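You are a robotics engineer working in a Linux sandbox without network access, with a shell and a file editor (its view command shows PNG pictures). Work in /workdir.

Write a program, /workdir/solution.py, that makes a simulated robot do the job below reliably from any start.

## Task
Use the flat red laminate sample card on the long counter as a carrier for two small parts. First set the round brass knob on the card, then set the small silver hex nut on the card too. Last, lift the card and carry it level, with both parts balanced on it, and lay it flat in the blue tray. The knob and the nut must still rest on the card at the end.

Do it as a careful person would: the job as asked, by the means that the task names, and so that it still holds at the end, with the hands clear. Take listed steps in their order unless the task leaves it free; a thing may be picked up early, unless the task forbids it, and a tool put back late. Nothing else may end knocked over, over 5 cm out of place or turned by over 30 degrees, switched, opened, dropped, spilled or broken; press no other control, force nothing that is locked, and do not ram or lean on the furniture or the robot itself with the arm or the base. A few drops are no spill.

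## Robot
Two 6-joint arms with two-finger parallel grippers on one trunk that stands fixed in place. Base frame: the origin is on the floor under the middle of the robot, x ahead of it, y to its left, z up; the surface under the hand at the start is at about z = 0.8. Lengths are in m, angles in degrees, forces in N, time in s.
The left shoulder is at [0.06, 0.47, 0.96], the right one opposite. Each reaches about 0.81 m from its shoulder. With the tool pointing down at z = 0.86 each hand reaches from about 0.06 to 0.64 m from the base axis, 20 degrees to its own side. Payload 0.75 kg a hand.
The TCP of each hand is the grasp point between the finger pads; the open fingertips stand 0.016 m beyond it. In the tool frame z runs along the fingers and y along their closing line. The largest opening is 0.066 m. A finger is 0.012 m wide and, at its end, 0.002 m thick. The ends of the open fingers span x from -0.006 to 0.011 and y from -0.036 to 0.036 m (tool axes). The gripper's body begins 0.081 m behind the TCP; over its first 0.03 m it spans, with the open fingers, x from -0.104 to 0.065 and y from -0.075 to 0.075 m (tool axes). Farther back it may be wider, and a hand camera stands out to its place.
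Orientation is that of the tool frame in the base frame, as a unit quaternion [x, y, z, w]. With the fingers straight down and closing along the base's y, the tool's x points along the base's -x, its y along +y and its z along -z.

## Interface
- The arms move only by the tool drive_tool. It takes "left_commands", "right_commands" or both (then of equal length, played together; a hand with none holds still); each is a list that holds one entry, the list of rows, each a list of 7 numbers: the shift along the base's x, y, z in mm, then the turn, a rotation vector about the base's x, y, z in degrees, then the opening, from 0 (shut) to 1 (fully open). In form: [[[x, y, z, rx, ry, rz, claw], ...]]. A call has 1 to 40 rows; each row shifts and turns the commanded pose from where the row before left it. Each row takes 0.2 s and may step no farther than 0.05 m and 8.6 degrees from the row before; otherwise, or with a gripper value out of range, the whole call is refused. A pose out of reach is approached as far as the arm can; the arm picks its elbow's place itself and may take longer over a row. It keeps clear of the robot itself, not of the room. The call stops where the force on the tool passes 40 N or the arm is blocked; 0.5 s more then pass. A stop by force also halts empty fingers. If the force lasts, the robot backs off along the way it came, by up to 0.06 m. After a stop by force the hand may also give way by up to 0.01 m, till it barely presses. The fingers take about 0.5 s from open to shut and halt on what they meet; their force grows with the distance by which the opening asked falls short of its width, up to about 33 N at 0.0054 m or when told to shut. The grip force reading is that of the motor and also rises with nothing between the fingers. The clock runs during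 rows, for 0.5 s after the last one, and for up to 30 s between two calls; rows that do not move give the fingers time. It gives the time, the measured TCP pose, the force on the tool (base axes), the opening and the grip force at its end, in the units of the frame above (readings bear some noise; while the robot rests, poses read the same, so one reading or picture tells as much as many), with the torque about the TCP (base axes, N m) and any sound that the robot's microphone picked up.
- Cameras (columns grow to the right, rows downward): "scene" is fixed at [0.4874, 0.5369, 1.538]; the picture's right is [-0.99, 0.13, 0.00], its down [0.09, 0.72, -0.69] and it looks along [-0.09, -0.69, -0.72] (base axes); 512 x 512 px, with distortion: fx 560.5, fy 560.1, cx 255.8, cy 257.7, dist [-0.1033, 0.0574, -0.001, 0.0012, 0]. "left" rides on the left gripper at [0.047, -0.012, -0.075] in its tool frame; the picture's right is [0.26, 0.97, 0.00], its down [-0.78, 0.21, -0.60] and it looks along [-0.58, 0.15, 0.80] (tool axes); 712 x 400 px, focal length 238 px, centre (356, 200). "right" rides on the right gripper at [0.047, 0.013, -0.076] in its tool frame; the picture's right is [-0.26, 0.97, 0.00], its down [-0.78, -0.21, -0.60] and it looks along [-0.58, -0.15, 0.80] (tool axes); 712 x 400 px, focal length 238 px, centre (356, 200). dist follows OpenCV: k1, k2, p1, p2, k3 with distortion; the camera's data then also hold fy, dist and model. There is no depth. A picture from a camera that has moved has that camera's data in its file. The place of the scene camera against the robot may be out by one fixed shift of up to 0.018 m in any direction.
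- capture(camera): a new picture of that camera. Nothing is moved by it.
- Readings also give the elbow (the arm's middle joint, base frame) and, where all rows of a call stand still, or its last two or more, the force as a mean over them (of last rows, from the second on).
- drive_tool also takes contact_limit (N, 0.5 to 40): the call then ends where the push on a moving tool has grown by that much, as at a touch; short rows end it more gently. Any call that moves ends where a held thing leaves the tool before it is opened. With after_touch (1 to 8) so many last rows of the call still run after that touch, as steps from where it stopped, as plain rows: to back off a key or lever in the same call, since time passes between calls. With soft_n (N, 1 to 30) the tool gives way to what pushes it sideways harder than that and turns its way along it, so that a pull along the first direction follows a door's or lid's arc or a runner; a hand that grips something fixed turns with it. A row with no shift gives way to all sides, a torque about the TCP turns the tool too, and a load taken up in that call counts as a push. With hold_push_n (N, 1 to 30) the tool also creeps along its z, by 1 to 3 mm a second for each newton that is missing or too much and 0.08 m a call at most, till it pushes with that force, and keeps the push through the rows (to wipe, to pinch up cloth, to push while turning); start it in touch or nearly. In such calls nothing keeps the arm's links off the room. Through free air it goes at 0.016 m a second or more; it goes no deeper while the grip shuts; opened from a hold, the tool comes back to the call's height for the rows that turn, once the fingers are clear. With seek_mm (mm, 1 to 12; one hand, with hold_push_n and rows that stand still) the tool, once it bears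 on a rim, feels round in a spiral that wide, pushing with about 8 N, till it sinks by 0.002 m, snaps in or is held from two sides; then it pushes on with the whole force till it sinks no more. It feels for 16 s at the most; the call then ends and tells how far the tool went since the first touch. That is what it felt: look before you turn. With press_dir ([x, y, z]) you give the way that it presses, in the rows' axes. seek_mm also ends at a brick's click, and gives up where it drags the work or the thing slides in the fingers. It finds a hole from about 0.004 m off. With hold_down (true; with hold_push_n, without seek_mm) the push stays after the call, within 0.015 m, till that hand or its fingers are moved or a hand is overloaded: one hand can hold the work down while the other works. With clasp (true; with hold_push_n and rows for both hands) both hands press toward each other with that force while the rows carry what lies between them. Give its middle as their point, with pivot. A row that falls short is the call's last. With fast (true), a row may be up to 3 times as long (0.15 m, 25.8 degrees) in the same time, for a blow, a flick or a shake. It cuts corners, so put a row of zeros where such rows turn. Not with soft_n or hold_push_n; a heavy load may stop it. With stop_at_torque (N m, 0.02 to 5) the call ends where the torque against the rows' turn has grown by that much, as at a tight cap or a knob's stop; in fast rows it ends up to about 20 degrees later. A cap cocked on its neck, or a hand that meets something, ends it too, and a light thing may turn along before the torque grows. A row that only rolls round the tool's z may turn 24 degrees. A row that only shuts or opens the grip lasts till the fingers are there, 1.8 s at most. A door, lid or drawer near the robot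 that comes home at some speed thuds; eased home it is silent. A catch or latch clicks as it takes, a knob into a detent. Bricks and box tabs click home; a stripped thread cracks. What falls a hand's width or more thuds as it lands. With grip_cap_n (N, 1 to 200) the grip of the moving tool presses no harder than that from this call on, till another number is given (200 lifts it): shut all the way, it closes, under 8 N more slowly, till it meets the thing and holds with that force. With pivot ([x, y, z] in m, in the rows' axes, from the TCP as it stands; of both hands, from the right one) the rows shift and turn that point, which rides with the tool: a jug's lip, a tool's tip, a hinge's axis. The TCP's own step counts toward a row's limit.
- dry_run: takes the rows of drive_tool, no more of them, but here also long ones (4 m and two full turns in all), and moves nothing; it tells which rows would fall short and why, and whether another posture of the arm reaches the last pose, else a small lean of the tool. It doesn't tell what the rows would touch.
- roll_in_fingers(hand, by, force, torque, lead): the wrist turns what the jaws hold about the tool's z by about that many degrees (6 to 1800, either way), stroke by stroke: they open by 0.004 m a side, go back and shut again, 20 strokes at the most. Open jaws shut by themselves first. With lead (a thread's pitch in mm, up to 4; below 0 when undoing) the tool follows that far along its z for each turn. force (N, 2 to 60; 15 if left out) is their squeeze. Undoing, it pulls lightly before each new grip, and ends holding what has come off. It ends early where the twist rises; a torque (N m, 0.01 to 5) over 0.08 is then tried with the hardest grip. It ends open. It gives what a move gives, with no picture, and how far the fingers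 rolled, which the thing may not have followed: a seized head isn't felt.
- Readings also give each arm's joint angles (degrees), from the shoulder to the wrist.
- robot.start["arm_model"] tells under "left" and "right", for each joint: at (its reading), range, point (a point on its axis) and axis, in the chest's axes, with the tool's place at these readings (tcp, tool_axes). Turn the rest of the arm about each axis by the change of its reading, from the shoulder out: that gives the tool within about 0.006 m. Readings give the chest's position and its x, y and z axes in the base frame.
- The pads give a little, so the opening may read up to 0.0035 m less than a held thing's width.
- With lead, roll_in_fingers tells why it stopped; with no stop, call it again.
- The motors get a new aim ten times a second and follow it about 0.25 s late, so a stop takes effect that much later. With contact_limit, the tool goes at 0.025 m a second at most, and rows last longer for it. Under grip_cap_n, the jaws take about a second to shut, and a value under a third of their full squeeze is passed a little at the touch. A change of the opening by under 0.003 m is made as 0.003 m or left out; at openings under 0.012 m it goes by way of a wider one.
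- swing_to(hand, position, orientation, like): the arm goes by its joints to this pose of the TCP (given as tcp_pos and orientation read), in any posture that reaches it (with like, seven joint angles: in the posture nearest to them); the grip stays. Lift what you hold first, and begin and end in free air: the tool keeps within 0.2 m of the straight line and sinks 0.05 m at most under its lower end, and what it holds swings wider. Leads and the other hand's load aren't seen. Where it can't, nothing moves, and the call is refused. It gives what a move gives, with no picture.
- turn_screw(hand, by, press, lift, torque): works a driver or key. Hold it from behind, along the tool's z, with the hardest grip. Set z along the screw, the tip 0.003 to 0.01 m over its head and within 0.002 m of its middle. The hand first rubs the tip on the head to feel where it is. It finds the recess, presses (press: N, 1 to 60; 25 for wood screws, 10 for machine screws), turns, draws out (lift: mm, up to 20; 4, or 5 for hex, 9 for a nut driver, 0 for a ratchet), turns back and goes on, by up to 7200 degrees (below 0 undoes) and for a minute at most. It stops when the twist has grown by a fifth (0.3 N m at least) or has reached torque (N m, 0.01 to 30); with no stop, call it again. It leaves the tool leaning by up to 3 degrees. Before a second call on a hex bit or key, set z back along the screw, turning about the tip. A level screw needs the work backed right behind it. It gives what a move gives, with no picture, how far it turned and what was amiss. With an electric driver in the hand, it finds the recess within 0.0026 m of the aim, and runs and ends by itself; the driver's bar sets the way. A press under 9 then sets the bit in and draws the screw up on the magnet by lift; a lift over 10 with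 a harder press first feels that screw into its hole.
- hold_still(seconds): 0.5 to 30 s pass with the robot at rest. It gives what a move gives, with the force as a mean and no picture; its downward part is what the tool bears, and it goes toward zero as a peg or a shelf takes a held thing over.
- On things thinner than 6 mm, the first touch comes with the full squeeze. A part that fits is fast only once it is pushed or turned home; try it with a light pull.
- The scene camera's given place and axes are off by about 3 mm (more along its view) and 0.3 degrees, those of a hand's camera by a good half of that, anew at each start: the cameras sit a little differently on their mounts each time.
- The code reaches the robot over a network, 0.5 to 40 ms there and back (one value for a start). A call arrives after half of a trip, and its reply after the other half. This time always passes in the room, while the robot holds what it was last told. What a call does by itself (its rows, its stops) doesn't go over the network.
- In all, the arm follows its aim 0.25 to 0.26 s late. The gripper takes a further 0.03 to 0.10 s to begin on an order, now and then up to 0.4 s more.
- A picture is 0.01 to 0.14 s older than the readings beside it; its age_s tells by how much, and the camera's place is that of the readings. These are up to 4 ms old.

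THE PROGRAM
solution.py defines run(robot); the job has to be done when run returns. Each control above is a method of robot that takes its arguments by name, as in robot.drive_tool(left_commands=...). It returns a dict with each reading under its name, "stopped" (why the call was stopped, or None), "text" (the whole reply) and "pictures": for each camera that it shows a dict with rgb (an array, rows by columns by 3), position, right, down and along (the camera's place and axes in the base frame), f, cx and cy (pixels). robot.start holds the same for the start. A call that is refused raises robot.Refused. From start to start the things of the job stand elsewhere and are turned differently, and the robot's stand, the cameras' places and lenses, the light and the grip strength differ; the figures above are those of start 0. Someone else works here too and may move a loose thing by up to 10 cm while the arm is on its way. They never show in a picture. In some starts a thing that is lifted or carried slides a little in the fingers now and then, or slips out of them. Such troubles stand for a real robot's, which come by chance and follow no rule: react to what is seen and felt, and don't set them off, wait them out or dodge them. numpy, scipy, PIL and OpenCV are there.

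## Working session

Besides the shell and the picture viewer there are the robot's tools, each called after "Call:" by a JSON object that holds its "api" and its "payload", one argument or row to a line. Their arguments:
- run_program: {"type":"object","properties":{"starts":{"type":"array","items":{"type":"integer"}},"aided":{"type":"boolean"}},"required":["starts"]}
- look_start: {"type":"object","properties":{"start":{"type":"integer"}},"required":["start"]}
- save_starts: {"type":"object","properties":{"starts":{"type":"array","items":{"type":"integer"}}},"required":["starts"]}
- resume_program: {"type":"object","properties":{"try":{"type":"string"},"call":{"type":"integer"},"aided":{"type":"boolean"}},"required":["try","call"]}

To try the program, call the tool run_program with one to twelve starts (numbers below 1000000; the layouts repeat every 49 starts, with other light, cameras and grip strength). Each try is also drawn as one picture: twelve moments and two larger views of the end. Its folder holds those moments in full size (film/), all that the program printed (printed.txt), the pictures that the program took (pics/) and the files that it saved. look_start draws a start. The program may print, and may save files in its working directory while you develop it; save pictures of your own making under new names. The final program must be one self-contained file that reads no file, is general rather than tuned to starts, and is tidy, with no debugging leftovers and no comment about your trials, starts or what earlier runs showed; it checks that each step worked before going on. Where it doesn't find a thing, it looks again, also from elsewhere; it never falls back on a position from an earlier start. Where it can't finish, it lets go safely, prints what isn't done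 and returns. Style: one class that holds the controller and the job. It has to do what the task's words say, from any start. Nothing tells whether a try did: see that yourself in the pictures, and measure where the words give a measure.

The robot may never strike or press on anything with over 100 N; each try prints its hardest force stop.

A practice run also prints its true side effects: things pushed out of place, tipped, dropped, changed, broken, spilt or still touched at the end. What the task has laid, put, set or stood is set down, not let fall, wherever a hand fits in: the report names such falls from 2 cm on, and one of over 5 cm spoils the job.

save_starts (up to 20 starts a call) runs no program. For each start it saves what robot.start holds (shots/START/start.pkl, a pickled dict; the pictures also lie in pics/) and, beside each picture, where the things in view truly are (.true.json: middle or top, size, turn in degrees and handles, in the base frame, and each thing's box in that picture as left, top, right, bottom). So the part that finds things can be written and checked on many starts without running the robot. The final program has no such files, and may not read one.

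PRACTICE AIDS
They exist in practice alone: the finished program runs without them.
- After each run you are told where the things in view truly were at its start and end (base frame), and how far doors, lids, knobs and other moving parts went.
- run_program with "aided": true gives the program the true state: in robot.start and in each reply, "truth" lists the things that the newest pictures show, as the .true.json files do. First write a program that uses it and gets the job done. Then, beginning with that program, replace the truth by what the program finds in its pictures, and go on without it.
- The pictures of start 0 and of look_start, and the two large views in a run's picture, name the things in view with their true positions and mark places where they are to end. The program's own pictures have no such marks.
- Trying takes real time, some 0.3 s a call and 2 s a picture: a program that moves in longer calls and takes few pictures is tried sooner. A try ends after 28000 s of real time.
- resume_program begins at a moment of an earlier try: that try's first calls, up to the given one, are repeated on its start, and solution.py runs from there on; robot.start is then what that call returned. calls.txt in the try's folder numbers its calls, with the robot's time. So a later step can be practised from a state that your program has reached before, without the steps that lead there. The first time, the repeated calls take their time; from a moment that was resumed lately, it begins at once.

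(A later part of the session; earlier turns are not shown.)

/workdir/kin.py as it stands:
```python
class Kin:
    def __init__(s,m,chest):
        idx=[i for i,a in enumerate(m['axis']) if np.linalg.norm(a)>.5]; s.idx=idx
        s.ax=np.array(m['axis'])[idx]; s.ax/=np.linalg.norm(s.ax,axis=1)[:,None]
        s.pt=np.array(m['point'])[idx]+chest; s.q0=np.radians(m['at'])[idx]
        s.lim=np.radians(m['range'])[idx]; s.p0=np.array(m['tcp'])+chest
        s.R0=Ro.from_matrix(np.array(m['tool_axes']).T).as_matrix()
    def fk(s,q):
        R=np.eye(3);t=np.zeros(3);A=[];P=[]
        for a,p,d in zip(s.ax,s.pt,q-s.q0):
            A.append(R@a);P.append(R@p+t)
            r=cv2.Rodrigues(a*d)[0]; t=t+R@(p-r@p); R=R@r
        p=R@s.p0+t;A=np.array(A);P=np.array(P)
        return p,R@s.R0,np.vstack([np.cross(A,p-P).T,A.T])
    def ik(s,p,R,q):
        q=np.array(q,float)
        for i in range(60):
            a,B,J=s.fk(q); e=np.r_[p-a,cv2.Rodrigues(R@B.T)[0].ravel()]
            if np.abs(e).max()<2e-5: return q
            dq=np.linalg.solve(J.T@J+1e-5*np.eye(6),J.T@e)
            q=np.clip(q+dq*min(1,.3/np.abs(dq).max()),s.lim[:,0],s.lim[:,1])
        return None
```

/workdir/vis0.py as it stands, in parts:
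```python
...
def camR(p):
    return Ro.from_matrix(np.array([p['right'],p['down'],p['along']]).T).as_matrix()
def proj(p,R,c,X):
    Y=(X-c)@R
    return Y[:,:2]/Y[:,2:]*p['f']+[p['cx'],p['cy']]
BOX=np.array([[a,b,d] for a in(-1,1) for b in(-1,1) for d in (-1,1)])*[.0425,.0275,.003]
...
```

View /workdir/m.jpg

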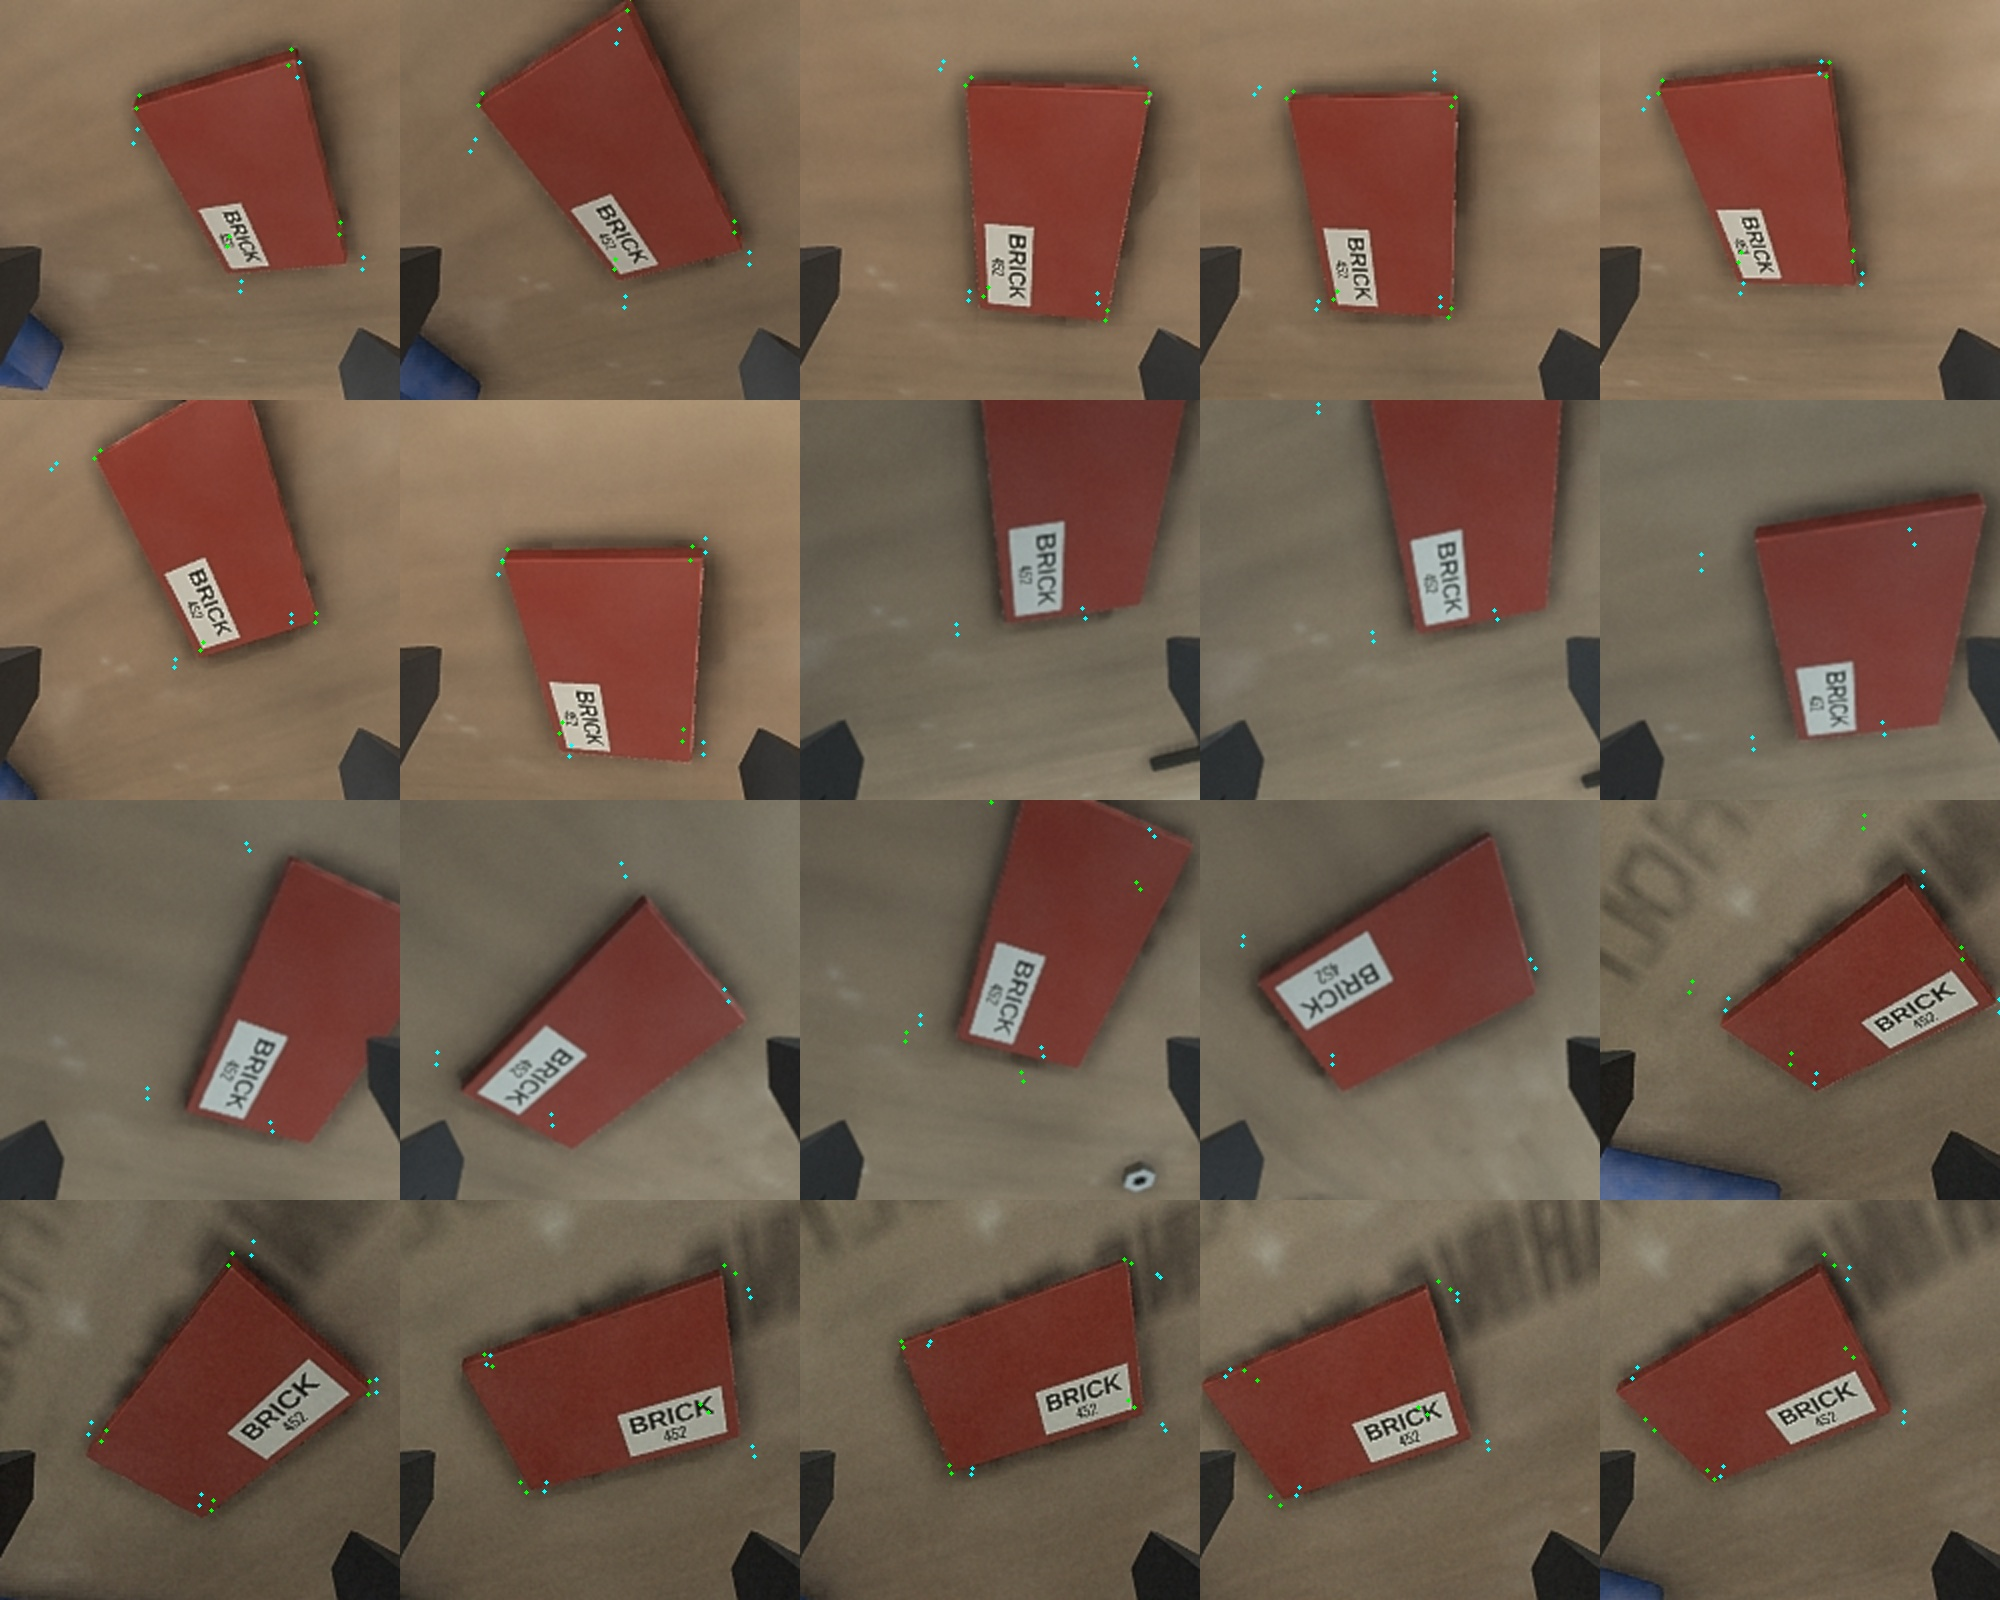

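```bash
cd /workdir; cat > col.py <<'E'
from vis0 import *
import json
np.set_printoptions(precision=2,suppress=True,linewidth=200)
def pj(p,X):
    Y=(np.atleast_2d(X)-p['position'])@camR(p)
    d=np.array(p.get('dist',np.zeros(5)),float)
    K=np.array([[p['f'],0,p['cx']],[0,p.get('fy',p['f']),p['cy']],[0,0,1]])
    return cv2.projectPoints(Y,np.zeros(3),np.zeros(3),K,d)[0][:,0],Y[:,2]
def chroma(rgb):
    L=np.log(cv2.GaussianBlur(rgb.astype(np.float32),(0,0),.7)+4)
    return np.dstack([L[...,0]-L[...,1],L[...,1]-L[...,2],L[...,1]])
rows={}
G=np.array([[x,y,.8] for x in np.arange(.33,.7,.01) for y in np.arange(-.5,.4,.01)])
for s in range(49):
    st=pickle.load(open(f'shots/{s}/start.pkl','rb'))
    for c in ['scene','left','right']:
        p=st['pictures'][c];C=chroma(p['rgb']);H,W=C.shape[:2]
        u,z=pj(p,G);u=u[z>.02].round().astype(int);u=u[(u[:,0]>=0)&(u[:,0]<W)&(u[:,1]>=0)&(u[:,1]<H)]
        v=C[u[:,1],u[:,0]]; w=v[(v[:,0]+v[:,1]>.17)&(v[:,2]>np.percentile(v[:,2],50))]
        t=np.median(w,0)
        rows.setdefault('table',[]).append(t)
        rows.setdefault('tablesd',[]).append(1.48*np.median(abs(w-t),0))
        for th in json.load(open(f'shots/{s}/pics/000_{c}.true.json'))['things']:
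            if 'box' not in th: continue
            l,tp,r,b=th['box'];B=(C[max(tp,0):b+1,max(l,0):r+1]-t).reshape(-1,3)
            if len(B)<60: continue
            n=th['name']
            if n=='laminate sample' or n=='disc sander' or n.startswith('chalk'): k=B[:,0]; sel=B[k>np.percentile(k,70 if n[0]!='d' else 95)]
            elif n=='cabinet knob': k=B[:,1]; sel=B[k>np.percentile(k,60)]
            elif n=='parts tray': k=-B[:,1]; sel=B[k>np.percentile(k,70)]
            elif n=='hex nut': k=-B[:,1]-B[:,0]; sel=B[k>np.percentile(k,80)]
            else: continue
            rows.setdefault(n+' '+('scene' if c=='scene' else 'hand'),[]).append(np.median(sel,0))
for k,v in sorted(rows.items()):
    print(k,len(v)); print(np.percentile(v,[0,5,15,50,85,95,100],axis=0).T)
E
python3 col.py
```

```text
cabinet knob hand 80
[[ 0.06  0.11  0.13  0.15  0.19  0.2   0.25]
 [ 0.35  0.54  0.59  0.68  0.77  0.82  0.94]
 [-0.87 -0.64 -0.54 -0.38 -0.22 -0.11 -0.01]]
cabinet knob scene 49
[[ 0.06  0.09  0.11  0.13  0.15  0.17  0.2 ]
 [ 0.43  0.49  0.54  0.61  0.68  0.73  0.76]
 [-0.71 -0.53 -0.49 -0.38 -0.25 -0.12 -0.03]]
chalk line reel hand 2
[[ 0.7   0.7   0.7   0.71  0.73  0.73  0.73]
 [-0.12 -0.12 -0.12 -0.11 -0.11 -0.11 -0.11]
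 [-0.67 -0.66 -0.65 -0.6  -0.56 -0.54 -0.54]]
chalk line reel scene 1
[[ 0.65  0.65  0.65  0.65  0.65  0.65  0.65]
 [-0.1  -0.1  -0.1  -0.1  -0.1  -0.1  -0.1 ]
 [-0.45 -0.45 -0.45 -0.45 -0.45 -0.45 -0.45]]
disc sander hand 48
[[-0.07  0.29  0.37  0.49  0.54  0.56  0.58]
 [-0.08 -0.05 -0.02  0.05  0.08  0.09  0.15]
 [-0.82 -0.59 -0.5  -0.34 -0.14 -0.01  0.18]]
disc sander scene 40
[[-0.03  0.11  0.17  0.25  0.49  0.55  0.6 ]
 [-0.09 -0.08 -0.07 -0.03  0.06  0.09  0.12]
 [-0.88 -0.76 -0.66 -0.44 -0.25 -0.09 -0.  ]]
hex nut hand 44
[[-0.18 -0.16 -0.15 -0.13 -0.09 -0.07 -0.05]
 [-0.2  -0.19 -0.18 -0.15 -0.11 -0.09 -0.07]
 [-0.72 -0.44 -0.25  0.02  0.21  0.29  0.62]]
hex nut scene 47
[[-0.15 -0.13 -0.11 -0.09 -0.06 -0.05 -0.03]
 [-0.18 -0.16 -0.14 -0.11 -0.09 -0.08 -0.06]
 [-0.66 -0.5  -0.46 -0.26  0.04  0.23  0.46]]
laminate sample hand 82
[[-0.09  0.33  0.52  0.63  0.68  0.69  0.71]
 [-0.13 -0.06 -0.03 -0.    0.02  0.03  0.04]
 [-1.08 -0.83 -0.77 -0.69 -0.51 -0.38 -0.01]]
laminate sample scene 49
[[ 0.13  0.47  0.52  0.59  0.63  0.66  0.66]
 [-0.13 -0.08 -0.05 -0.03 -0.    0.01  0.03]
 [-0.86 -0.81 -0.75 -0.62 -0.53 -0.44 -0.08]]
parts tray hand 95
[[-0.53 -0.41 -0.36 -0.32 -0.28 -0.18 -0.14]
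 [-0.68 -0.61 -0.59 -0.56 -0.52 -0.3  -0.19]
 [-1.12 -0.93 -0.8  -0.65 -0.49 -0.39 -0.08]]
parts tray scene 49
[[-0.39 -0.37 -0.35 -0.33 -0.29 -0.28 -0.25]
 [-0.59 -0.58 -0.58 -0.55 -0.53 -0.52 -0.49]
 [-1.19 -1.08 -0.95 -0.74 -0.57 -0.52 -0.43]]
table 147
[[0.07 0.09 0.11 0.16 0.2  0.22 0.3 ]
 [0.09 0.16 0.18 0.22 0.26 0.28 0.31]
 [4.34 4.52 4.63 4.79 4.97 5.05 5.27]]
tablesd 147
[[0.   0.01 0.01 0.02 0.03 0.03 0.05]
 [0.   0.01 0.01 0.02 0.02 0.03 0.04]
 [0.   0.07 0.09 0.13 0.18 0.25 0.42]]
```

```bash
cd /workdir; cat > vis1.py <<'E'
from vis0 import *
def chroma(rgb,sig=0):
    f=rgb.astype(np.float32)
    if sig: f=cv2.GaussianBlur(f,(0,0),sig)
    L=np.log(f+4)
    return np.dstack([L[...,0]-L[...,1],L[...,1]-L[...,2],L[...,1]])
def table_col(p):
    C=chroma(p['rgb'],1.5)[::4,::4].reshape(-1,3)
    w=C[(C[:,0]+C[:,1]>.17)&(C[:,2]>4)]
    return np.median(w,0)
def sd(U,pts):
    H=U[cv2.convexHull(U.astype(np.float32),returnPoints=False).ravel()]
    d=np.roll(H,-1,0)-H; nrm=np.c_[d[:,1],-d[:,0]]/np.linalg.norm(d,axis=1)[:,None]
    D=pts@nrm.T-(H*nrm).sum(1)
    j=D.argmax(1); return D[np.arange(len(pts)),j],nrm[j]
def fit_card(p,c0,yaw,tcp,mode=0):
    R=camR(p);c=p['position']; tc=table_col(p)
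    C=chroma(p['rgb'],.8)-tc
    f=(p['rgb'].astype(np.float32)+4)/np.exp([tc[0],0,-tc[1]])
    s=f[...,0]-f[...,1]-.7*(f[...,1]-f[...,2])
    if mode==0: s=s/f.sum(2)
    X=c0+Ro.from_euler('z',yaw,degrees=True).apply(BOX)
    def P(x):
        E=cv2.Rodrigues(x[:3])[0]
        return proj(p,E@R,tcp+E@(c-tcp)+x[3:6],X)
    m=((C[...,0]>.28)&(C[...,1]<.25)).astype(np.uint8)
    n,lab,st,cen=cv2.connectedComponentsWithStats(m)
    u=P(np.zeros(6)).mean(0)
    k=min([k for k in range(1,n) if st[k,4]>500],key=lambda k:np.linalg.norm(cen[k]-u))
    hull=cv2.convexHull(cv2.findNonZero((lab==k).astype(np.uint8)))
    hm=np.zeros_like(m);cv2.fillPoly(hm,[hull],1)
    pts=cv2.findContours(hm,0,1)[0][0][:,0].astype(float); full=pts[:,1].min()>1; pts=pts[pts[:,1]>1]
    pr=np.array([1/.1]*3+[1/.02]*3)
    x=least_squares(lambda x:np.r_[sd(P(x),pts)[0],x*pr*3],np.zeros(6),x_scale=.01).x
    t=np.arange(-4,4.01,.25)
    for it in range(3):
        U=P(x); H=U[cv2.convexHull(U.astype(np.float32),returnPoints=False).ravel()]
        base=np.vstack([np.linspace(a,b,int(np.linalg.norm(a-b)))[3:-3] for a,b in zip(H,np.roll(H,-1,0))])
        d,nr=sd(U,base)
        S=base[:,None]+t[None,:,None]*nr[:,None]
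        v=map_coordinates(s,[S[...,1],S[...,0]],order=1,mode='nearest')
        ins=v[:,3:9].mean(1);out=v[:,-8:].mean(1)
        fr=np.clip((v[:,8:25]-out[:,None])/(ins-out+1e-6)[:,None],-.3,1.3)
        off=-2+(fr.sum(1)-.5)*.25
        good=(v[:,:9].min(1)-out>(.7 if mode==0 else .35)*np.percentile(ins-out,75))&(S[...,1].min(1)>0)
        e=(base+off[:,None]*nr)[good]
        r=least_squares(lambda x:np.r_[sd(P(x),e)[0],x*pr*.3],x,x_scale=.01,loss='soft_l1',f_scale=.3); x=r.x
    return x,np.median(np.abs(r.fun)),P(x),full
if __name__=='__main__':
  out=[]
  for d in sorted(glob.glob('runs/005_*')):
    print(d)
    for tag,r in pickle.load(open(d+'/log.pkl','rb')):
        if tag.endswith(' card'):
            h=tag.split()[1]; p=r['pictures'][h]; T=r['_truth']['laminate sample']; st=r['_state']
            x,res,U,full=fit_card(p,np.array(T['centre']),T['yaw'],np.array(st[h+'_tcp_pos']))
            x1=fit_card(p,np.array(T['centre']),T['yaw'],np.array(st[h+'_tcp_pos']),1)[0]
            Rt=Ro.from_quat(st[h+'_orientation'])
            print(h[0],np.array(st[h+'_joint angles'])[[0,1,3,4,5,6]].round(),'E',np.degrees(x[:3]),np.degrees(x1[:3]),'Etool',Rt.inv().apply(np.degrees(x[:3])),'t',x[3:]*1000,x1[3:]*1000,'%.2f'%res,full,(table_col(p)*100))
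E
python3 vis1.py
```

```text
runs/005_start1
l [50. 31. 82. -2. 33.  4.] E [-4.5  3.   3.5] [-4.6  3.1  3.5] Etool [ 2.5 -1.3 -5.7] t [5.3 9.  8.6] [5.5 9.6 8.7] 0.05 True [ 16.8  22.4 479.7]
l [ 46.  38.  71.   8.  44. -14.] E [-5.2  2.9  3.2] [-5.   3.   3.2] Etool [ 3.3 -2.7 -5.3] t [5.6 7.4 9.8] [ 5.8  7.3 10.2] 0.08 False [ 17.1  22.7 468.5]
l [52. 54. 34. -8. 77. 30.] E [-4.6  3.2  1. ] [-4.  3.  1.] Etool [ 4.9  1.3 -2.5] t [-1.5  3.3  3.3] [-2.1  2.3  3.2] 0.08 True [ 16.9  22.8 484.2]
l [50. 48. 45. -7. 74. 25.] E [-5.4  3.5  1.3] [-4.5  3.3  1.5] Etool [ 5.8  0.9 -2.9] t [-0.4  4.6  4.8] [-1.1  2.9  5. ] 0.07 True [ 16.7  22.9 483.7]
l [ 50.  35.  73. -11.  46.  22.] E [-4.7  3.3  2.8] [-4.8  3.5  2.7] Etool [ 3.8  0.2 -5.1] t [1.3 7.8 6. ] [1.7 8.6 6.4] 0.09 True [ 16.7  22.7 486.3]
l [46. 53. 32.  1. 80. -0.] E [-5.   4.4  0.6] [-5.1  4.7  0.5] Etool [ 6.2 -0.6 -2.3] t [3.3 2.3 7.7] [4.3 2.9 7.8] 0.08 False [ 17.1  22.7 483.1]
l [ 53.  42.  66. -12.  51.  29.] E [-4.4  3.2  2.7] [-4.3  3.2  2.8] Etool [ 3.8  0.7 -4.7] t [1.1 6.3 4. ] [1.2 6.1 3.7] 0.06 True [ 16.5  22.5 489.3]
r [ 55.  40.  63. -26.  59.  60.] E [-1.2  2.1 -2.8] [-1.4  1.8 -3.1] Etool [2.3 2.2 2. ] t [  9.2 -14.9  -2.5] [  7.8 -14.4  -2.3] 0.07 False [  7.5  15.8 469.3]
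r [ 54.  47.  45. -19.  76.  57.] E [-1.1  2.5 -2.3] [-1.3  2.3 -2.5] Etool [1.9 2.5 1.7] t [  7.4 -14.5  -2.6] [  6.5 -13.9  -2.3] 0.07 False [  7.5  15.8 477.2]
r [ 57.  46.  58. -25.  63.  62.] E [-1.7  1.3 -3. ] [-1.8  1.4 -3.1] Etool [2.8 1.5 1.9] t [  6.9 -13.7  -1.6] [  7.  -13.6  -1.5] 0.07 True [  7.   15.2 470.7]
r [47. 45. 55. -4. 65. 18.] E [-0.6  2.7 -1.9] [ 0.   3.1 -1.8] Etool [-0.3  2.6  2.1] t [  4.6 -11.6  -3.3] [  5.1 -13.   -3.3] 0.07 True [  7.   15.2 469.4]
r [ 45.  37.  73.   8.  45. -15.] E [-0.1  3.4 -1.1] [-0.2  3.7 -1.2] Etool [-2.   2.   2.2] t [ 3.9 -8.1 -4.6] [ 4.  -8.3 -4.2] 0.10 True [  7.4  15.7 469.9]
r [48. 46. 46. -6. 71. 21.] E [ 0.1  2.9 -1.5] [-0.1  3.1 -1.7] Etool [-0.9  2.5  1.9] t [  5.  -14.   -3.4] [  5.3 -13.9  -2.7] 0.08 False [  7.2  15.6 471.2]
r [ 43.  50.  41.  11.  73. -32.] E [ 0.1  2.9 -1. ] [ 0.9  3.  -1. ] Etool [-2.3  0.8  1.9] t [ 1.6 -9.6 -3.1] [  1.9 -11.6  -3.3] 0.09 True [  7.5  16.2 473.3]
runs/005_start10
l [66. 26. 91. -1. 30.  4.] E [ 2.5 -0.3 -1.2] [ 2.6 -0.  -1.3] Etool [-0.5  2.2  1.7] t [ 0.9  8.9 -6.2] [ 1.5  8.9 -6.1] 0.06 True [ 18.7  23.9 503.5]
l [ 62.  31.  81.   9.  40. -15.] E [ 2.4 -0.2 -1.4] [ 2.6  0.1 -1.6] Etool [-0.2  2.2  1.7] t [-1.1  8.5 -5.6] [-0.3  8.5 -5.3] 0.08 True [ 18.7  23.6 502.9]
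l [68. 43. 54. -8. 68. 32.] E [ 2.4 -0.3 -0.5] [ 1.3 -0.3 -0.6] Etool [-1.8  1.3  1.1] t [ 3.4 10.1 -1. ] [ 3.4 12.7 -1.2] 0.07 True [ 19.3  24.3 503.2]
l [66. 39. 61. -7. 67. 26.] E [ 2.  -0.9 -0.4] [ 1.2 -0.7 -0.3] Etool [-2.   0.6  0.9] t [ 2.1 10.8 -2.5] [ 2.4 13.1 -2.8] 0.07 True [ 19.3  24.4 500.5]
l [ 66.  29.  83. -11.  42.  23.] E [ 2.5 -0.4 -0.3] [ 2.7 -0.2 -0.5] Etool [-1.6  1.6  1.1] t [ 3.1  9.5 -4.8] [ 3.8  9.2 -4.6] 0.07 True [ 18.9  24.  501.1]
l [62. 42. 52.  1. 71. -1.] E [ 1.8 -0.5 -0.7] [ 0.8 -0.7 -0.7] Etool [-1.   1.4  1. ] t [ 0.8 11.9 -3.3] [ 0.2 14.9 -3.5] 0.09 True [ 19.8  24.1 504.3]
l [ 69.  35.  77. -13.  46.  31.] E [ 2.8 -0.1 -0.6] [ 2.8 -0.2 -0.6] Etool [-1.6  2.   1.3] t [ 4.5  9.5 -2.5] [ 4.8  9.5 -2.9] 0.08 True [ 18.6  23.7 507.7]
r [ 67.  11. 110. -34.  45.  74.] E [ 0.1  2.5 -2.2] [ 0.4  3.  -2.1] Etool [0.5 2.4 2.3] t [  4.6 -10.2  -1.9] [  5.5 -10.6  -1.8] 0.05 False [ 16.1  23.6 498.2]
r [52. 33. 67.  2. 84. 19.] E [-0.9  3.4 -0. ] [ 1.5  4.7 -0. ] Etool [-1.1  3.4 -0. ] t [-1.5  2.8  4.4] [ 1.3 -2.5  3.7] 0.05 True [ 15.8  23.3 502. ]
r [53. 26. 80. -0. 72. 20.] E [ 1.2  4.5 -0.4] [ 2.1  4.9 -0.3] Etool [-3.5  3.2  0.5] t [ 0.9 -2.6  3.1] [ 1.8 -4.3  2.3] 0.06 True [ 15.9  23.5 492.9]
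r [ 59.  21.  93. -10.  57.  44.] E [ 0.9  4.1 -1.1] [ 1.3  4.6 -1.1] Etool [-1.9  3.5  1.5] t [ 2.2 -5.7  0.9] [ 3.  -6.5  1.1] 0.05 True [ 15.7  23.5 495.8]
r [ 64.  15. 100. -22.  55.  67.] E [ 0.   3.1 -1.6] [ 0.6  3.7 -1.5] Etool [0.1 3.1 1.6] t [ 2.4 -7.4 -1.2] [ 3.2 -8.5 -0.9] 0.05 False [ 16.   23.6 495. ]
r [ 56.  24.  82.   2.  70. -16.] E [ 1.8  4.3 -0.2] [ 2.3  4.7 -0.2] Etool [-4.6 -0.3  0.6] t [-0.6 -5.1  3.7] [ 0.5 -5.9  3.2] 0.06 True [ 15.7  23.2 491.3]
r [ 70.  16. 107. -33.  46.  78.] E [-0.6  2.8 -2.5] [-0.6  3.4 -2.4] Etool [1.1 2.9 2.1] t [ 4.3 -8.9 -0.1] [ 4.8 -8.8  0.6] 0.05 True [ 15.5  23.8 488.1]
runs/005_start22
l [ 61.  20. 101.  -2.  26.   5.] E [ 3.3 -2.7 -3. ] [ 3.2 -2.6 -3.1] Etool [-1.8  1.5  4.7] t [-1.6 -1.  -1.6] [-1.2 -0.9 -1.8] 0.11 True [ 11.9  20.5 464.4]
l [ 56.  25.  92.  10.  35. -17.] E [ 2.7 -2.  -3.4] [ 2.7 -2.3 -3.4] Etool [-1.   1.7  4.4] t [-0.8  0.3 -2.3] [-1.4  0.4 -2.2] 0.11 True [ 12.1  20.8 451.4]
l [63. 35. 70. -9. 61. 33.] E [ 3.5 -3.2 -2.5] [ 2.7 -3.1 -2.8] Etool [-3.8 -0.8  3.7] t [ 0.3  0.8 -0.9] [ 0.6  2.1 -1.2] 0.12 True [ 11.8  21.1 458.7]
l [61. 48. 39. -2. 87. 28.] E [ 2.6 -3.2 -2.4] [ 2.1 -3.9 -2.3] Etool [-3.6 -1.2  2.8] t [-0.9  3.6 -1.2] [-2.7  4.7 -1.2] 0.12 True [ 12.   21.3 460.3]
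l [61. 32. 73. -7. 62. 27.] E [ 3.7 -2.5 -2.7] [ 3.  -2.9 -2.7] Etool [-3.7  0.1  3.7] t [0.7 0.8 0.5] [ 0.   2.  -0.3] 0.13 True [ 11.8  21.1 467.6]
l [ 62.  23.  93. -12.  38.  25.] E [ 3.9 -2.8 -2.5] [ 3.8 -2.5 -2.6] Etool [-3.1  0.8  4.4] t [-0.1 -0.7  0.6] [0.4 0.  0.8] 0.12 True [ 11.9  20.9 466.5]
l [57. 33. 68.  1. 64. -2.] E [ 2.5 -1.6 -3. ] [ 2.7 -1.7 -2.9] Etool [-1.8  1.4  3.6] t [ 2.9  2.6 -1.6] [ 2.7  2.4 -0.9] 0.12 False [ 12.5  21.3 462.5]
r [ 48.  20.  99.  20.  38. -39.] E [ 1.3 -0.1 -1.1] [ 1.3 -0.1 -1.1] Etool [ 0.3 -1.3  1.1] t [ 0.4 -0.3  5.6] [0.7 0.  5. ] 0.09 False [ 13.2  21.1 477.4]
r [ 66.  21.  96. -31.  48.  70.] E [ 1.8 -1.8  0.6] [ 1.5 -1.3  0.5] Etool [-1.5 -2.2  0.1] t [-10.    7.5   3.9] [-9.3  7.9  4.5] 0.09 True [ 11.7  20.  469.1]
r [ 53.  52.  32.   2. 100.  20.] E [ 2.8 -2.7 -1.2] [ 0.7 -1.4 -1.2] Etool [-1.  -3.8  1.1] t [-1.9  3.2  1.7] [1.  7.8 1. ] 0.09 False [ 12.7  20.9 465.7]
r [54. 40. 58. -1. 81. 20.] E [ 1.8 -2.9 -0.9] [ 1.1 -1.7 -0.9] Etool [ 0.2 -3.4  0.9] t [-3.   5.3  2.5] [-0.8  6.6  2.6] 0.09 False [ 12.5  20.6 465.6]
r [ 60.  32.  74. -10.  64.  42.] E [ 2.1 -3.1 -0.2] [ 1.1 -2.7 -0.4] Etool [-0.8 -3.6  0.5] t [-5.9  5.6  3.6] [-5.5  7.5  3.8] 0.10 True [ 12.   20.3 462.9]
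r [ 64.  27.  84. -21.  60.  64.] E [ 2.1 -2.8  0.3] [ 1.2 -2.1  0. ] Etool [-1.6 -3.1  0.4] t [-8.   6.3  3.4] [-7.   8.2  4.2] 0.09 True [ 11.6  20.2 464.9]
r [ 57.  36.  61.   2.  78. -16.] E [ 1.7 -2.9 -1. ] [ 0.6 -0.7 -1. ] Etool [ 2.3 -2.5  0.8] t [-5.   5.3  2.4] [-0.   7.5  3.3] 0.10 False [ 13.1  21.3 463.6]
runs/005_start4
l [ 66.  14. 111.  -3.  22.   6.] E [ 0.3 -3.3 -3. ] [ 0.3 -2.8 -3.3] Etool [-0.9 -1.2  4.3] t [-3.  -4.4 -3.9] [-1.8 -4.2 -3.6] 0.08 True [ 17.3  25.5 431.9]
l [ 61.  18. 103.  11.  32. -18.] E [ 0.5 -3.4 -2.9] [ 0.6 -3.1 -3. ] Etool [-1.6 -0.6  4.1] t [-3.1 -4.1 -4.9] [-2.4 -4.2 -4.8] 0.11 True [ 17.6  25.4 434.7]
l [ 68.  27.  83. -10.  55.  34.] E [ 0.1 -2.4 -2.4] [-0.3 -2.2 -2.5] Etool [-0.8 -1.8  2.8] t [ 4.  -1.2 -1.5] [ 4.3 -0.1 -1.2] 0.12 True [ 16.5  25.4 448.1]
l [62. 43. 53.  1. 84. -6.] E [ 0.  -3.3 -1.6] [ 0.2 -3.7 -1.6] Etool [-3.1 -1.2  1.6] t [ 1.7  0.1 -4.5] [ 1.1 -0.1 -4.1] 0.12 True [ 18.   25.7 441.2]
l [66. 39. 59. -2. 78. 28.] E [ 0.6 -2.6 -1.9] [ 0.5 -1.8 -2. ] Etool [-1.9 -1.7  2.1] t [ 4.5 -0.5 -3.2] [ 5.8 -0.1 -2.5] 0.11 True [ 16.9  26.  440. ]
l [66. 24. 86. -8. 57. 28.] E [ 0.  -3.7 -2.3] [-0.3 -2.8 -2.4] Etool [-1.8 -2.8  2.9] t [ 1.6 -0.7 -3.3] [ 3.3  0.5 -3. ] 0.11 True [ 16.5  25.4 453.9]
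l [64. 45. 47.  1. 88.  2.] E [ 0.8 -2.3 -1.5] [ 0.6 -2.2 -1.6] Etool [-2.4 -0.4  1.5] t [ 4.1 -1.3 -4.3] [ 4.4 -1.  -3.9] 0.10 True [ 17.9  25.9 440. ]
r [ 64.  42.  57.  -1.  84. -40.] E [-3.  -1.5 -0.5] [-3.  -1.3 -0.6] Etool [0.8 3.3 0.6] t [ 6.1 -6.2 -1.4] [ 6.6 -6.3 -1.2] 0.09 True [ 27.5  29.8 449.1]
r [ 58.  13. 108.  18.  34. -31.] E [-2.   1.2  1.6] [-2.1  1.8  1.7] Etool [-1.3  2.2 -1. ] t [ 2.7 -5.8 -5.2] [ 3.8 -6.8 -3.7] 0.10 True [ 27.4  29.6 444.4]
r [63. 21. 88.  0. 56.  0.] E [-1.7 -0.6  0.1] [-1.9 -0.8  0. ] Etool [ 1.3  1.3 -0.5] t [ 6.8 -8.4 -4.7] [ 6.2 -8.4 -3.9] 0.10 True [ 26.9  29.  447.2]
r [ 54.  19. 104.  20.  37. -40.] E [-2.3  1.6  1.8] [-2.3  2.   1.7] Etool [-1.9  2.6 -1.1] t [ 2.5 -5.5 -4.5] [ 3.  -6.2 -4.2] 0.10 True [ 27.2  29.5 444.8]
r [ 72.  18. 100. -32.  47.  71.] E [-1.5 -1.8 -0.4] [-1.7 -2.  -0.4] Etool [ 1.9 -1.2 -0.6] t [10.9 -6.4  1.1] [10.3 -6.   1.5] 0.08 False [ 26.4  28.  463.4]
r [60. 45. 47.  2. 93. 20.] E [-3.7 -1.7 -0.6] [-3.4 -1.  -0.7] Etool [3.8 1.  1. ] t [ 5.8 -6.8 -1.6] [ 7.4 -7.3 -1.6] 0.08 False [ 27.1  29.1 455.4]
r [61. 35. 66. -1. 78. 21.] E [-3.1 -0.7 -0.4] [-3.1 -0.8 -0.4] Etool [2.8 1.5 0.3] t [ 8.  -7.5 -2.4] [ 7.9 -7.4 -1.9] 0.10 False [ 27.   29.1 448.3]
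```

```bash
cd /workdir; cat > an3.py <<'E'
from vis1 import *
exec(open('kin.py').read())
import os
if not os.path.exists('obs.pkl'):
  obs={}
  for d in sorted(glob.glob('runs/005_*')):
    s0=pickle.load(open('shots/'+d.split('start')[1]+'/start.pkl','rb'))
    for tag,r in pickle.load(open(d+'/log.pkl','rb')):
        if tag.endswith(' card'):
            h=tag.split()[1]; p=r['pictures'][h]; T=r['_truth']['laminate sample']; st=r['_state']
            tcp=np.array(st[h+'_tcp_pos'])
            x,res,U,full=fit_card(p,np.array(T['centre']),T['yaw'],tcp)
            K=Kin(s0['arm_model'][h],np.array(s0['chest position']))
            q=K.ik(tcp,Ro.from_quat(st[h+'_orientation']).as_matrix(),np.radians(st[h+'_joint angles'])[K.idx])
            obs.setdefault((d,h),[]).append((s0['arm_model'][h],q,x,p['position'],camR(p),tcp,U,T))
  pickle.dump(obs,open('obs.pkl','wb'))
obs=pickle.load(open('obs.pkl','rb'))
p0={'f':237.9,'cx':356,'cy':200}
for key,O in obs.items():
    K=Kin(O[0][0],np.array([0,0,.96]))
    def res(z,show=False):
        out=[]
        for m,q,x,c,Rc,tcp,U,T in O:
            p,R,J=K.fk(q); p2,R2,_=K.fk(q+z[:6])
            E=R2@R.T; cc=p2+E@(c-p)+R2@z[6:9]; RR=E@Rc@cv2.Rodrigues(z[9:12])[0]
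            X=T['centre']+z[12:15]+Ro.from_euler('z',T['yaw']+np.degrees(z[15]),degrees=True).apply(BOX)
            out.append((proj(p0,RR,cc,X)-U).ravel())
            if show: print('   ',(np.degrees(cv2.Rodrigues(E)[0].ravel()-x[:3])),(p2-p)*1000,np.abs(out[-1]).max().round(1))
        return np.r_[np.concatenate(out)/1.,z/np.r_[[.05]*6,[.002]*3,[.003]*3,[.0004]*3,.006]]
    r=least_squares(res,np.zeros(16),x_scale=.01)
    print(key,'dq',np.degrees(r.x[:6]),'mount',r.x[6:9]*1000,np.degrees(r.x[9:12]),'rms %.2f'%np.sqrt(np.mean(r.fun[:-16]**2)))
    res(r.x,True)
E
python3 an3.py
```

```text
('runs/005_start1', 'left') dq [-1.8 -0.8  0.2  5.8 -0.4 -0.3] mount [ 2.5  3.2 -0.7] [-0.2 -0.1 -0.1] rms 0.62
    [0.3 0.3 0.4] [6.2 3.7 7.6] 1.4
    [0.7 0.2 0.2] [ 5.5  1.3 10. ] 1.5
    [0.2 0.6 0.2] [ 0.2 -1.2  5.9] 1.1
    [0.8 0.2 0.4] [-0.  -1.3  6. ] 0.9
    [0.4 0.2 0.4] [2.7 2.2 5.4] 0.7
    [ 0.2 -1.   0.4] [ 0.5 -1.7  8.8] 1.0
    [0.2 0.5 0.4] [2.4 1.7 5. ] 0.5
('runs/005_start1', 'right') dq [-1.  -0.  -0.3  0.6  3.1  0.8] mount [-2.9 -0.   3.9] [-0.1  0.1  0.1] rms 0.59
    [-0.2 -0.4 -0.3] [  3.  -14.6  -0.9] 1.4
    [-0.3 -0.6 -0.3] [  1.2 -13.8  -0.3] 0.8
    [ 0.2  0.3 -0. ] [  3.2 -14.4  -0.2] 1.1
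    [-0.8 -0.3 -0.2] [  0.1 -12.7  -0.3] 0.8
    [-1.1 -0.8 -0.4] [  0.1 -10.8  -1.6] 1.4
    [-1.5 -0.5 -0.5] [  0.3 -13.   -0.6] 1.1
    [-1.3 -0.3 -0.1] [ -0.8 -11.8   0.3] 1.1
('runs/005_start10', 'left') dq [-0.3 -0.2  0.5 -1.3  2.3 -0.3] mount [-1.2 -1.9  0.6] [-0.  -0.1 -0. ] rms 0.48
    [0.3 0.1 0.7] [ 1.4 10.6 -5.1] 1.0
    [0.4 0.3 0.7] [ 0.2 10.8 -4.6] 0.8
    [ 0.5 -0.   0.7] [ 3.7 11.9 -1.7] 1.3
    [0.9 0.7 0.5] [ 3.  12.1 -1.7] 0.9
    [0.4 0.  0.3] [ 2.9 11.6 -3.5] 0.8
    [1.1 0.5 0.6] [ 2.3 11.9 -2.6] 0.7
    [ 0.1 -0.4  0.6] [ 3.8 11.6 -2.6] 0.6
('runs/005_start10', 'right') dq [-1.6 -0.2 -0.4  3.4  1.9 -1.7] mount [-1.   2.1  0.5] [-0.1  0.1  0.1] rms 0.28
    [-0.9 -0.  -0.6] [  3.3 -10.7  -1.6] 0.6
    [ 2.1  0.1 -0.4] [-1.2 -4.8  4.5] 0.7
    [-0.3 -1.1 -0.4] [-1.2 -4.9  3.3] 0.6
    [-0.8 -0.9 -0.5] [ 0.2 -6.9  0.9] 0.5
    [-0.5 -0.1 -0.5] [ 0.6 -8.8 -0.8] 0.5
    [-1.  -0.9 -0.6] [-0.7 -4.7  3.6] 0.4
    [-0.3 -0.4 -0.4] [  3.6 -10.6  -1.3] 0.8
('runs/005_start22', 'left') dq [ 0.6  0.6 -0.7 -2.4  1.3 -2.1] mount [-0.8  0.8 -0.7] [-0.1  0.2  0.1] rms 0.35
    [-0.7  0.5 -0.5] [-1.4 -0.1 -3.3] 0.6
    [-0.2  0.1 -0.3] [-1.8  0.8 -3.9] 0.4
    [-0.8  1.4 -0.5] [ 1.2  2.  -1.5] 0.9
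    [-0.2  1.5 -0.1] [ 1.   3.5 -2. ] 0.5
    [-1.   0.8 -0.4] [ 1.3  2.2 -1.5] 0.6
    [-1.1  0.7 -0.7] [ 0.5  0.6 -1.9] 0.9
    [ 0.  -0.2 -0. ] [ 0.6  2.6 -2.7] 0.4
('runs/005_start22', 'right') dq [ 0.7 -0.7  1.2 -0.8 -2.6  1.8] mount [ 0.2 -0.1 -2.5] [-0.2  0.1  0.1] rms 0.51
    [-0.3 -1.2 -0.1] [-1.1  2.8  1.5] 1.3
    [0.6 1.3 0.1] [-5.8  6.9  1.4] 1.1
    [-1.7  0.8  0. ] [-0.3  7.6 -0.1] 1.0
    [-0.4  1.1 -0. ] [-0.9  6.5  0.3] 0.7
    [-0.2  1.7 -0.1] [-2.5  6.5  1.4] 0.8
    [ 0.1  1.7 -0.1] [-3.6  6.8  1.3] 0.8
    [-0.3  1.3 -0. ] [-1.3  6.1  0.5] 1.1
('runs/005_start4', 'left') dq [ 1.1  0.1  0.1 -3.1 -0.2 -0.3] mount [-3.1  0.7  2.8] [-0.2 -0.  -0. ] rms 0.42
    [ 1.   0.9 -0.1] [-4.7 -1.7 -1.5] 1.1
    [ 1.   0.9 -0.1] [-3.8 -0.5 -2.6] 1.2
    [ 1.2 -0.3 -0.1] [-0.6 -1.1 -0.3] 1.1
    [ 1.6  0.6 -0.1] [ 0.5  0.5 -1.9] 0.5
    [ 0.8 -0.2  0.1] [ 0.6  0.1 -1.3] 0.4
    [ 1.4  1.1 -0.1] [-0.1 -0.7 -0.5] 0.9
    [ 0.7 -0.4  0. ] [ 0.5  0.3 -1.9] 0.3
('runs/005_start4', 'right') dq [ 0.1 -0.1  0.1 -2.7  2.   1.6] mount [-2.3 -1.4  2.4] [-0.   0.2  0.1] rms 0.61
    [ 0.1 -0.1 -0.7] [  4.3 -10.3   1.1] 1.3
    [-0.6 -1.1 -1.1] [-1.8 -8.  -3.9] 1.0
    [-1.  -0.4 -0.8] [ 3.  -9.7 -1.6] 0.5
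    [-0.3 -1.4 -1.3] [-2.4 -8.3 -3.6] 1.2
    [-0.3 -0.1 -0.6] [ 5.7 -7.2  2.4] 1.2
    [ 0.5  0.3 -0.8] [  3.5 -10.6   0.8] 0.8
    [ 0.1 -0.6 -0.8] [  3.6 -10.5   0.4] 1.1
```

```bash
cd /workdir; python3 -c "
import cv2,numpy as np,pickle
from scipy.spatial.transform import Rotation as Ro
np.set_printoptions(precision=2,suppress=True)
def z(f,x,y,w,h,k):
    im=cv2.resize(cv2.imread(f)[y:y+h,x:x+w],None,fx=k,fy=k,interpolation=cv2.INTER_NEAREST)
    im=(255*(im/255.)**.6).astype(np.uint8)
    for i in range(0,w,10): cv2.putText(im,str(x+i),(i*k,12),0,.4,(0,255,255),1); im[:20,i*k]=255
    for i in range(0,h,10): cv2.putText(im,str(y+i),(0,i*k+12),0,.4,(0,255,255),1); im[i*k,:20]=255
    return im
a=z('runs/005_start22/pics/085_right.png',230,110,260,110,7)
b=z('runs/005_start22/pics/042_left.png',220,110,260,110,7)
cv2.imwrite('m.png',np.vstack([a,b]))
for s in range(8):
    st=pickle.load(open(f'shots/{s}/start.pkl','rb'))
    for c in ['left','right']:
        p=st['pictures'][c]; Rt=Ro.from_quat(st[c+'_orientation'])
        print(s,c,p['f'],Rt.inv().apply(p['position']-st[c+'_tcp_pos'])*1000,Rt.inv().apply(p['along'])*100,Rt.inv().apply(p['right'])*100)
"
```

```text
0 left 237.9 [ 46.63 -12.73 -75.87] [-57.82  15.28  80.14] [25.56 96.68  0.  ]
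0 right 237.9 [ 46.53  12.69 -74.94] [-57.74 -15.43  80.17] [-25.77  96.62   0.04]
1 left 237.9 [ 47.11 -13.09 -76.13] [-57.67  15.32  80.25] [25.44 96.71 -0.17]
1 right 237.9 [ 46.98  12.19 -74.93] [-57.81 -15.53  80.11] [-25.84  96.6    0.08]
2 left 237.9 [ 47.68 -12.19 -75.67] [-57.67  15.2   80.27] [25.57 96.68  0.06]
2 right 237.9 [ 47.7   12.6  -75.02] [-57.7  -15.41  80.2 ] [-25.64  96.66   0.12]
3 left 237.9 [ 46.86 -11.74 -75.89] [-57.52  15.21  80.38] [25.56 96.68  0.01]
3 right 237.9 [ 47.25  12.9  -74.98] [-57.57 -15.24  80.33] [-25.62  96.66  -0.02]
4 left 237.9 [ 47.38 -12.14 -75.75] [-57.66  15.38  80.24] [25.57 96.68 -0.16]
4 right 237.9 [ 47.2   13.2  -75.18] [-57.54 -15.41  80.32] [-25.64  96.66   0.17]
5 left 237.9 [ 47.8  -12.84 -75.94] [-57.86  15.49  80.08] [25.63 96.66 -0.16]
5 right 237.9 [ 47.33  11.89 -74.93] [-57.77 -15.12  80.21] [-25.63  96.66  -0.23]
6 left 237.9 [ 47.6  -12.44 -75.84] [-57.65  15.44  80.24] [25.54 96.68 -0.25]
6 right 237.9 [ 47.73  12.14 -74.75] [-57.78 -15.24  80.18] [-25.66  96.65  -0.12]
7 left 237.9 [ 46.93 -12.73 -76.2 ] [-57.63  15.3   80.28] [25.8  96.62  0.11]
7 right 237.9 [ 46.45  12.   -74.92] [-57.56 -15.1   80.36] [-25.41  96.72  -0.03]
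```

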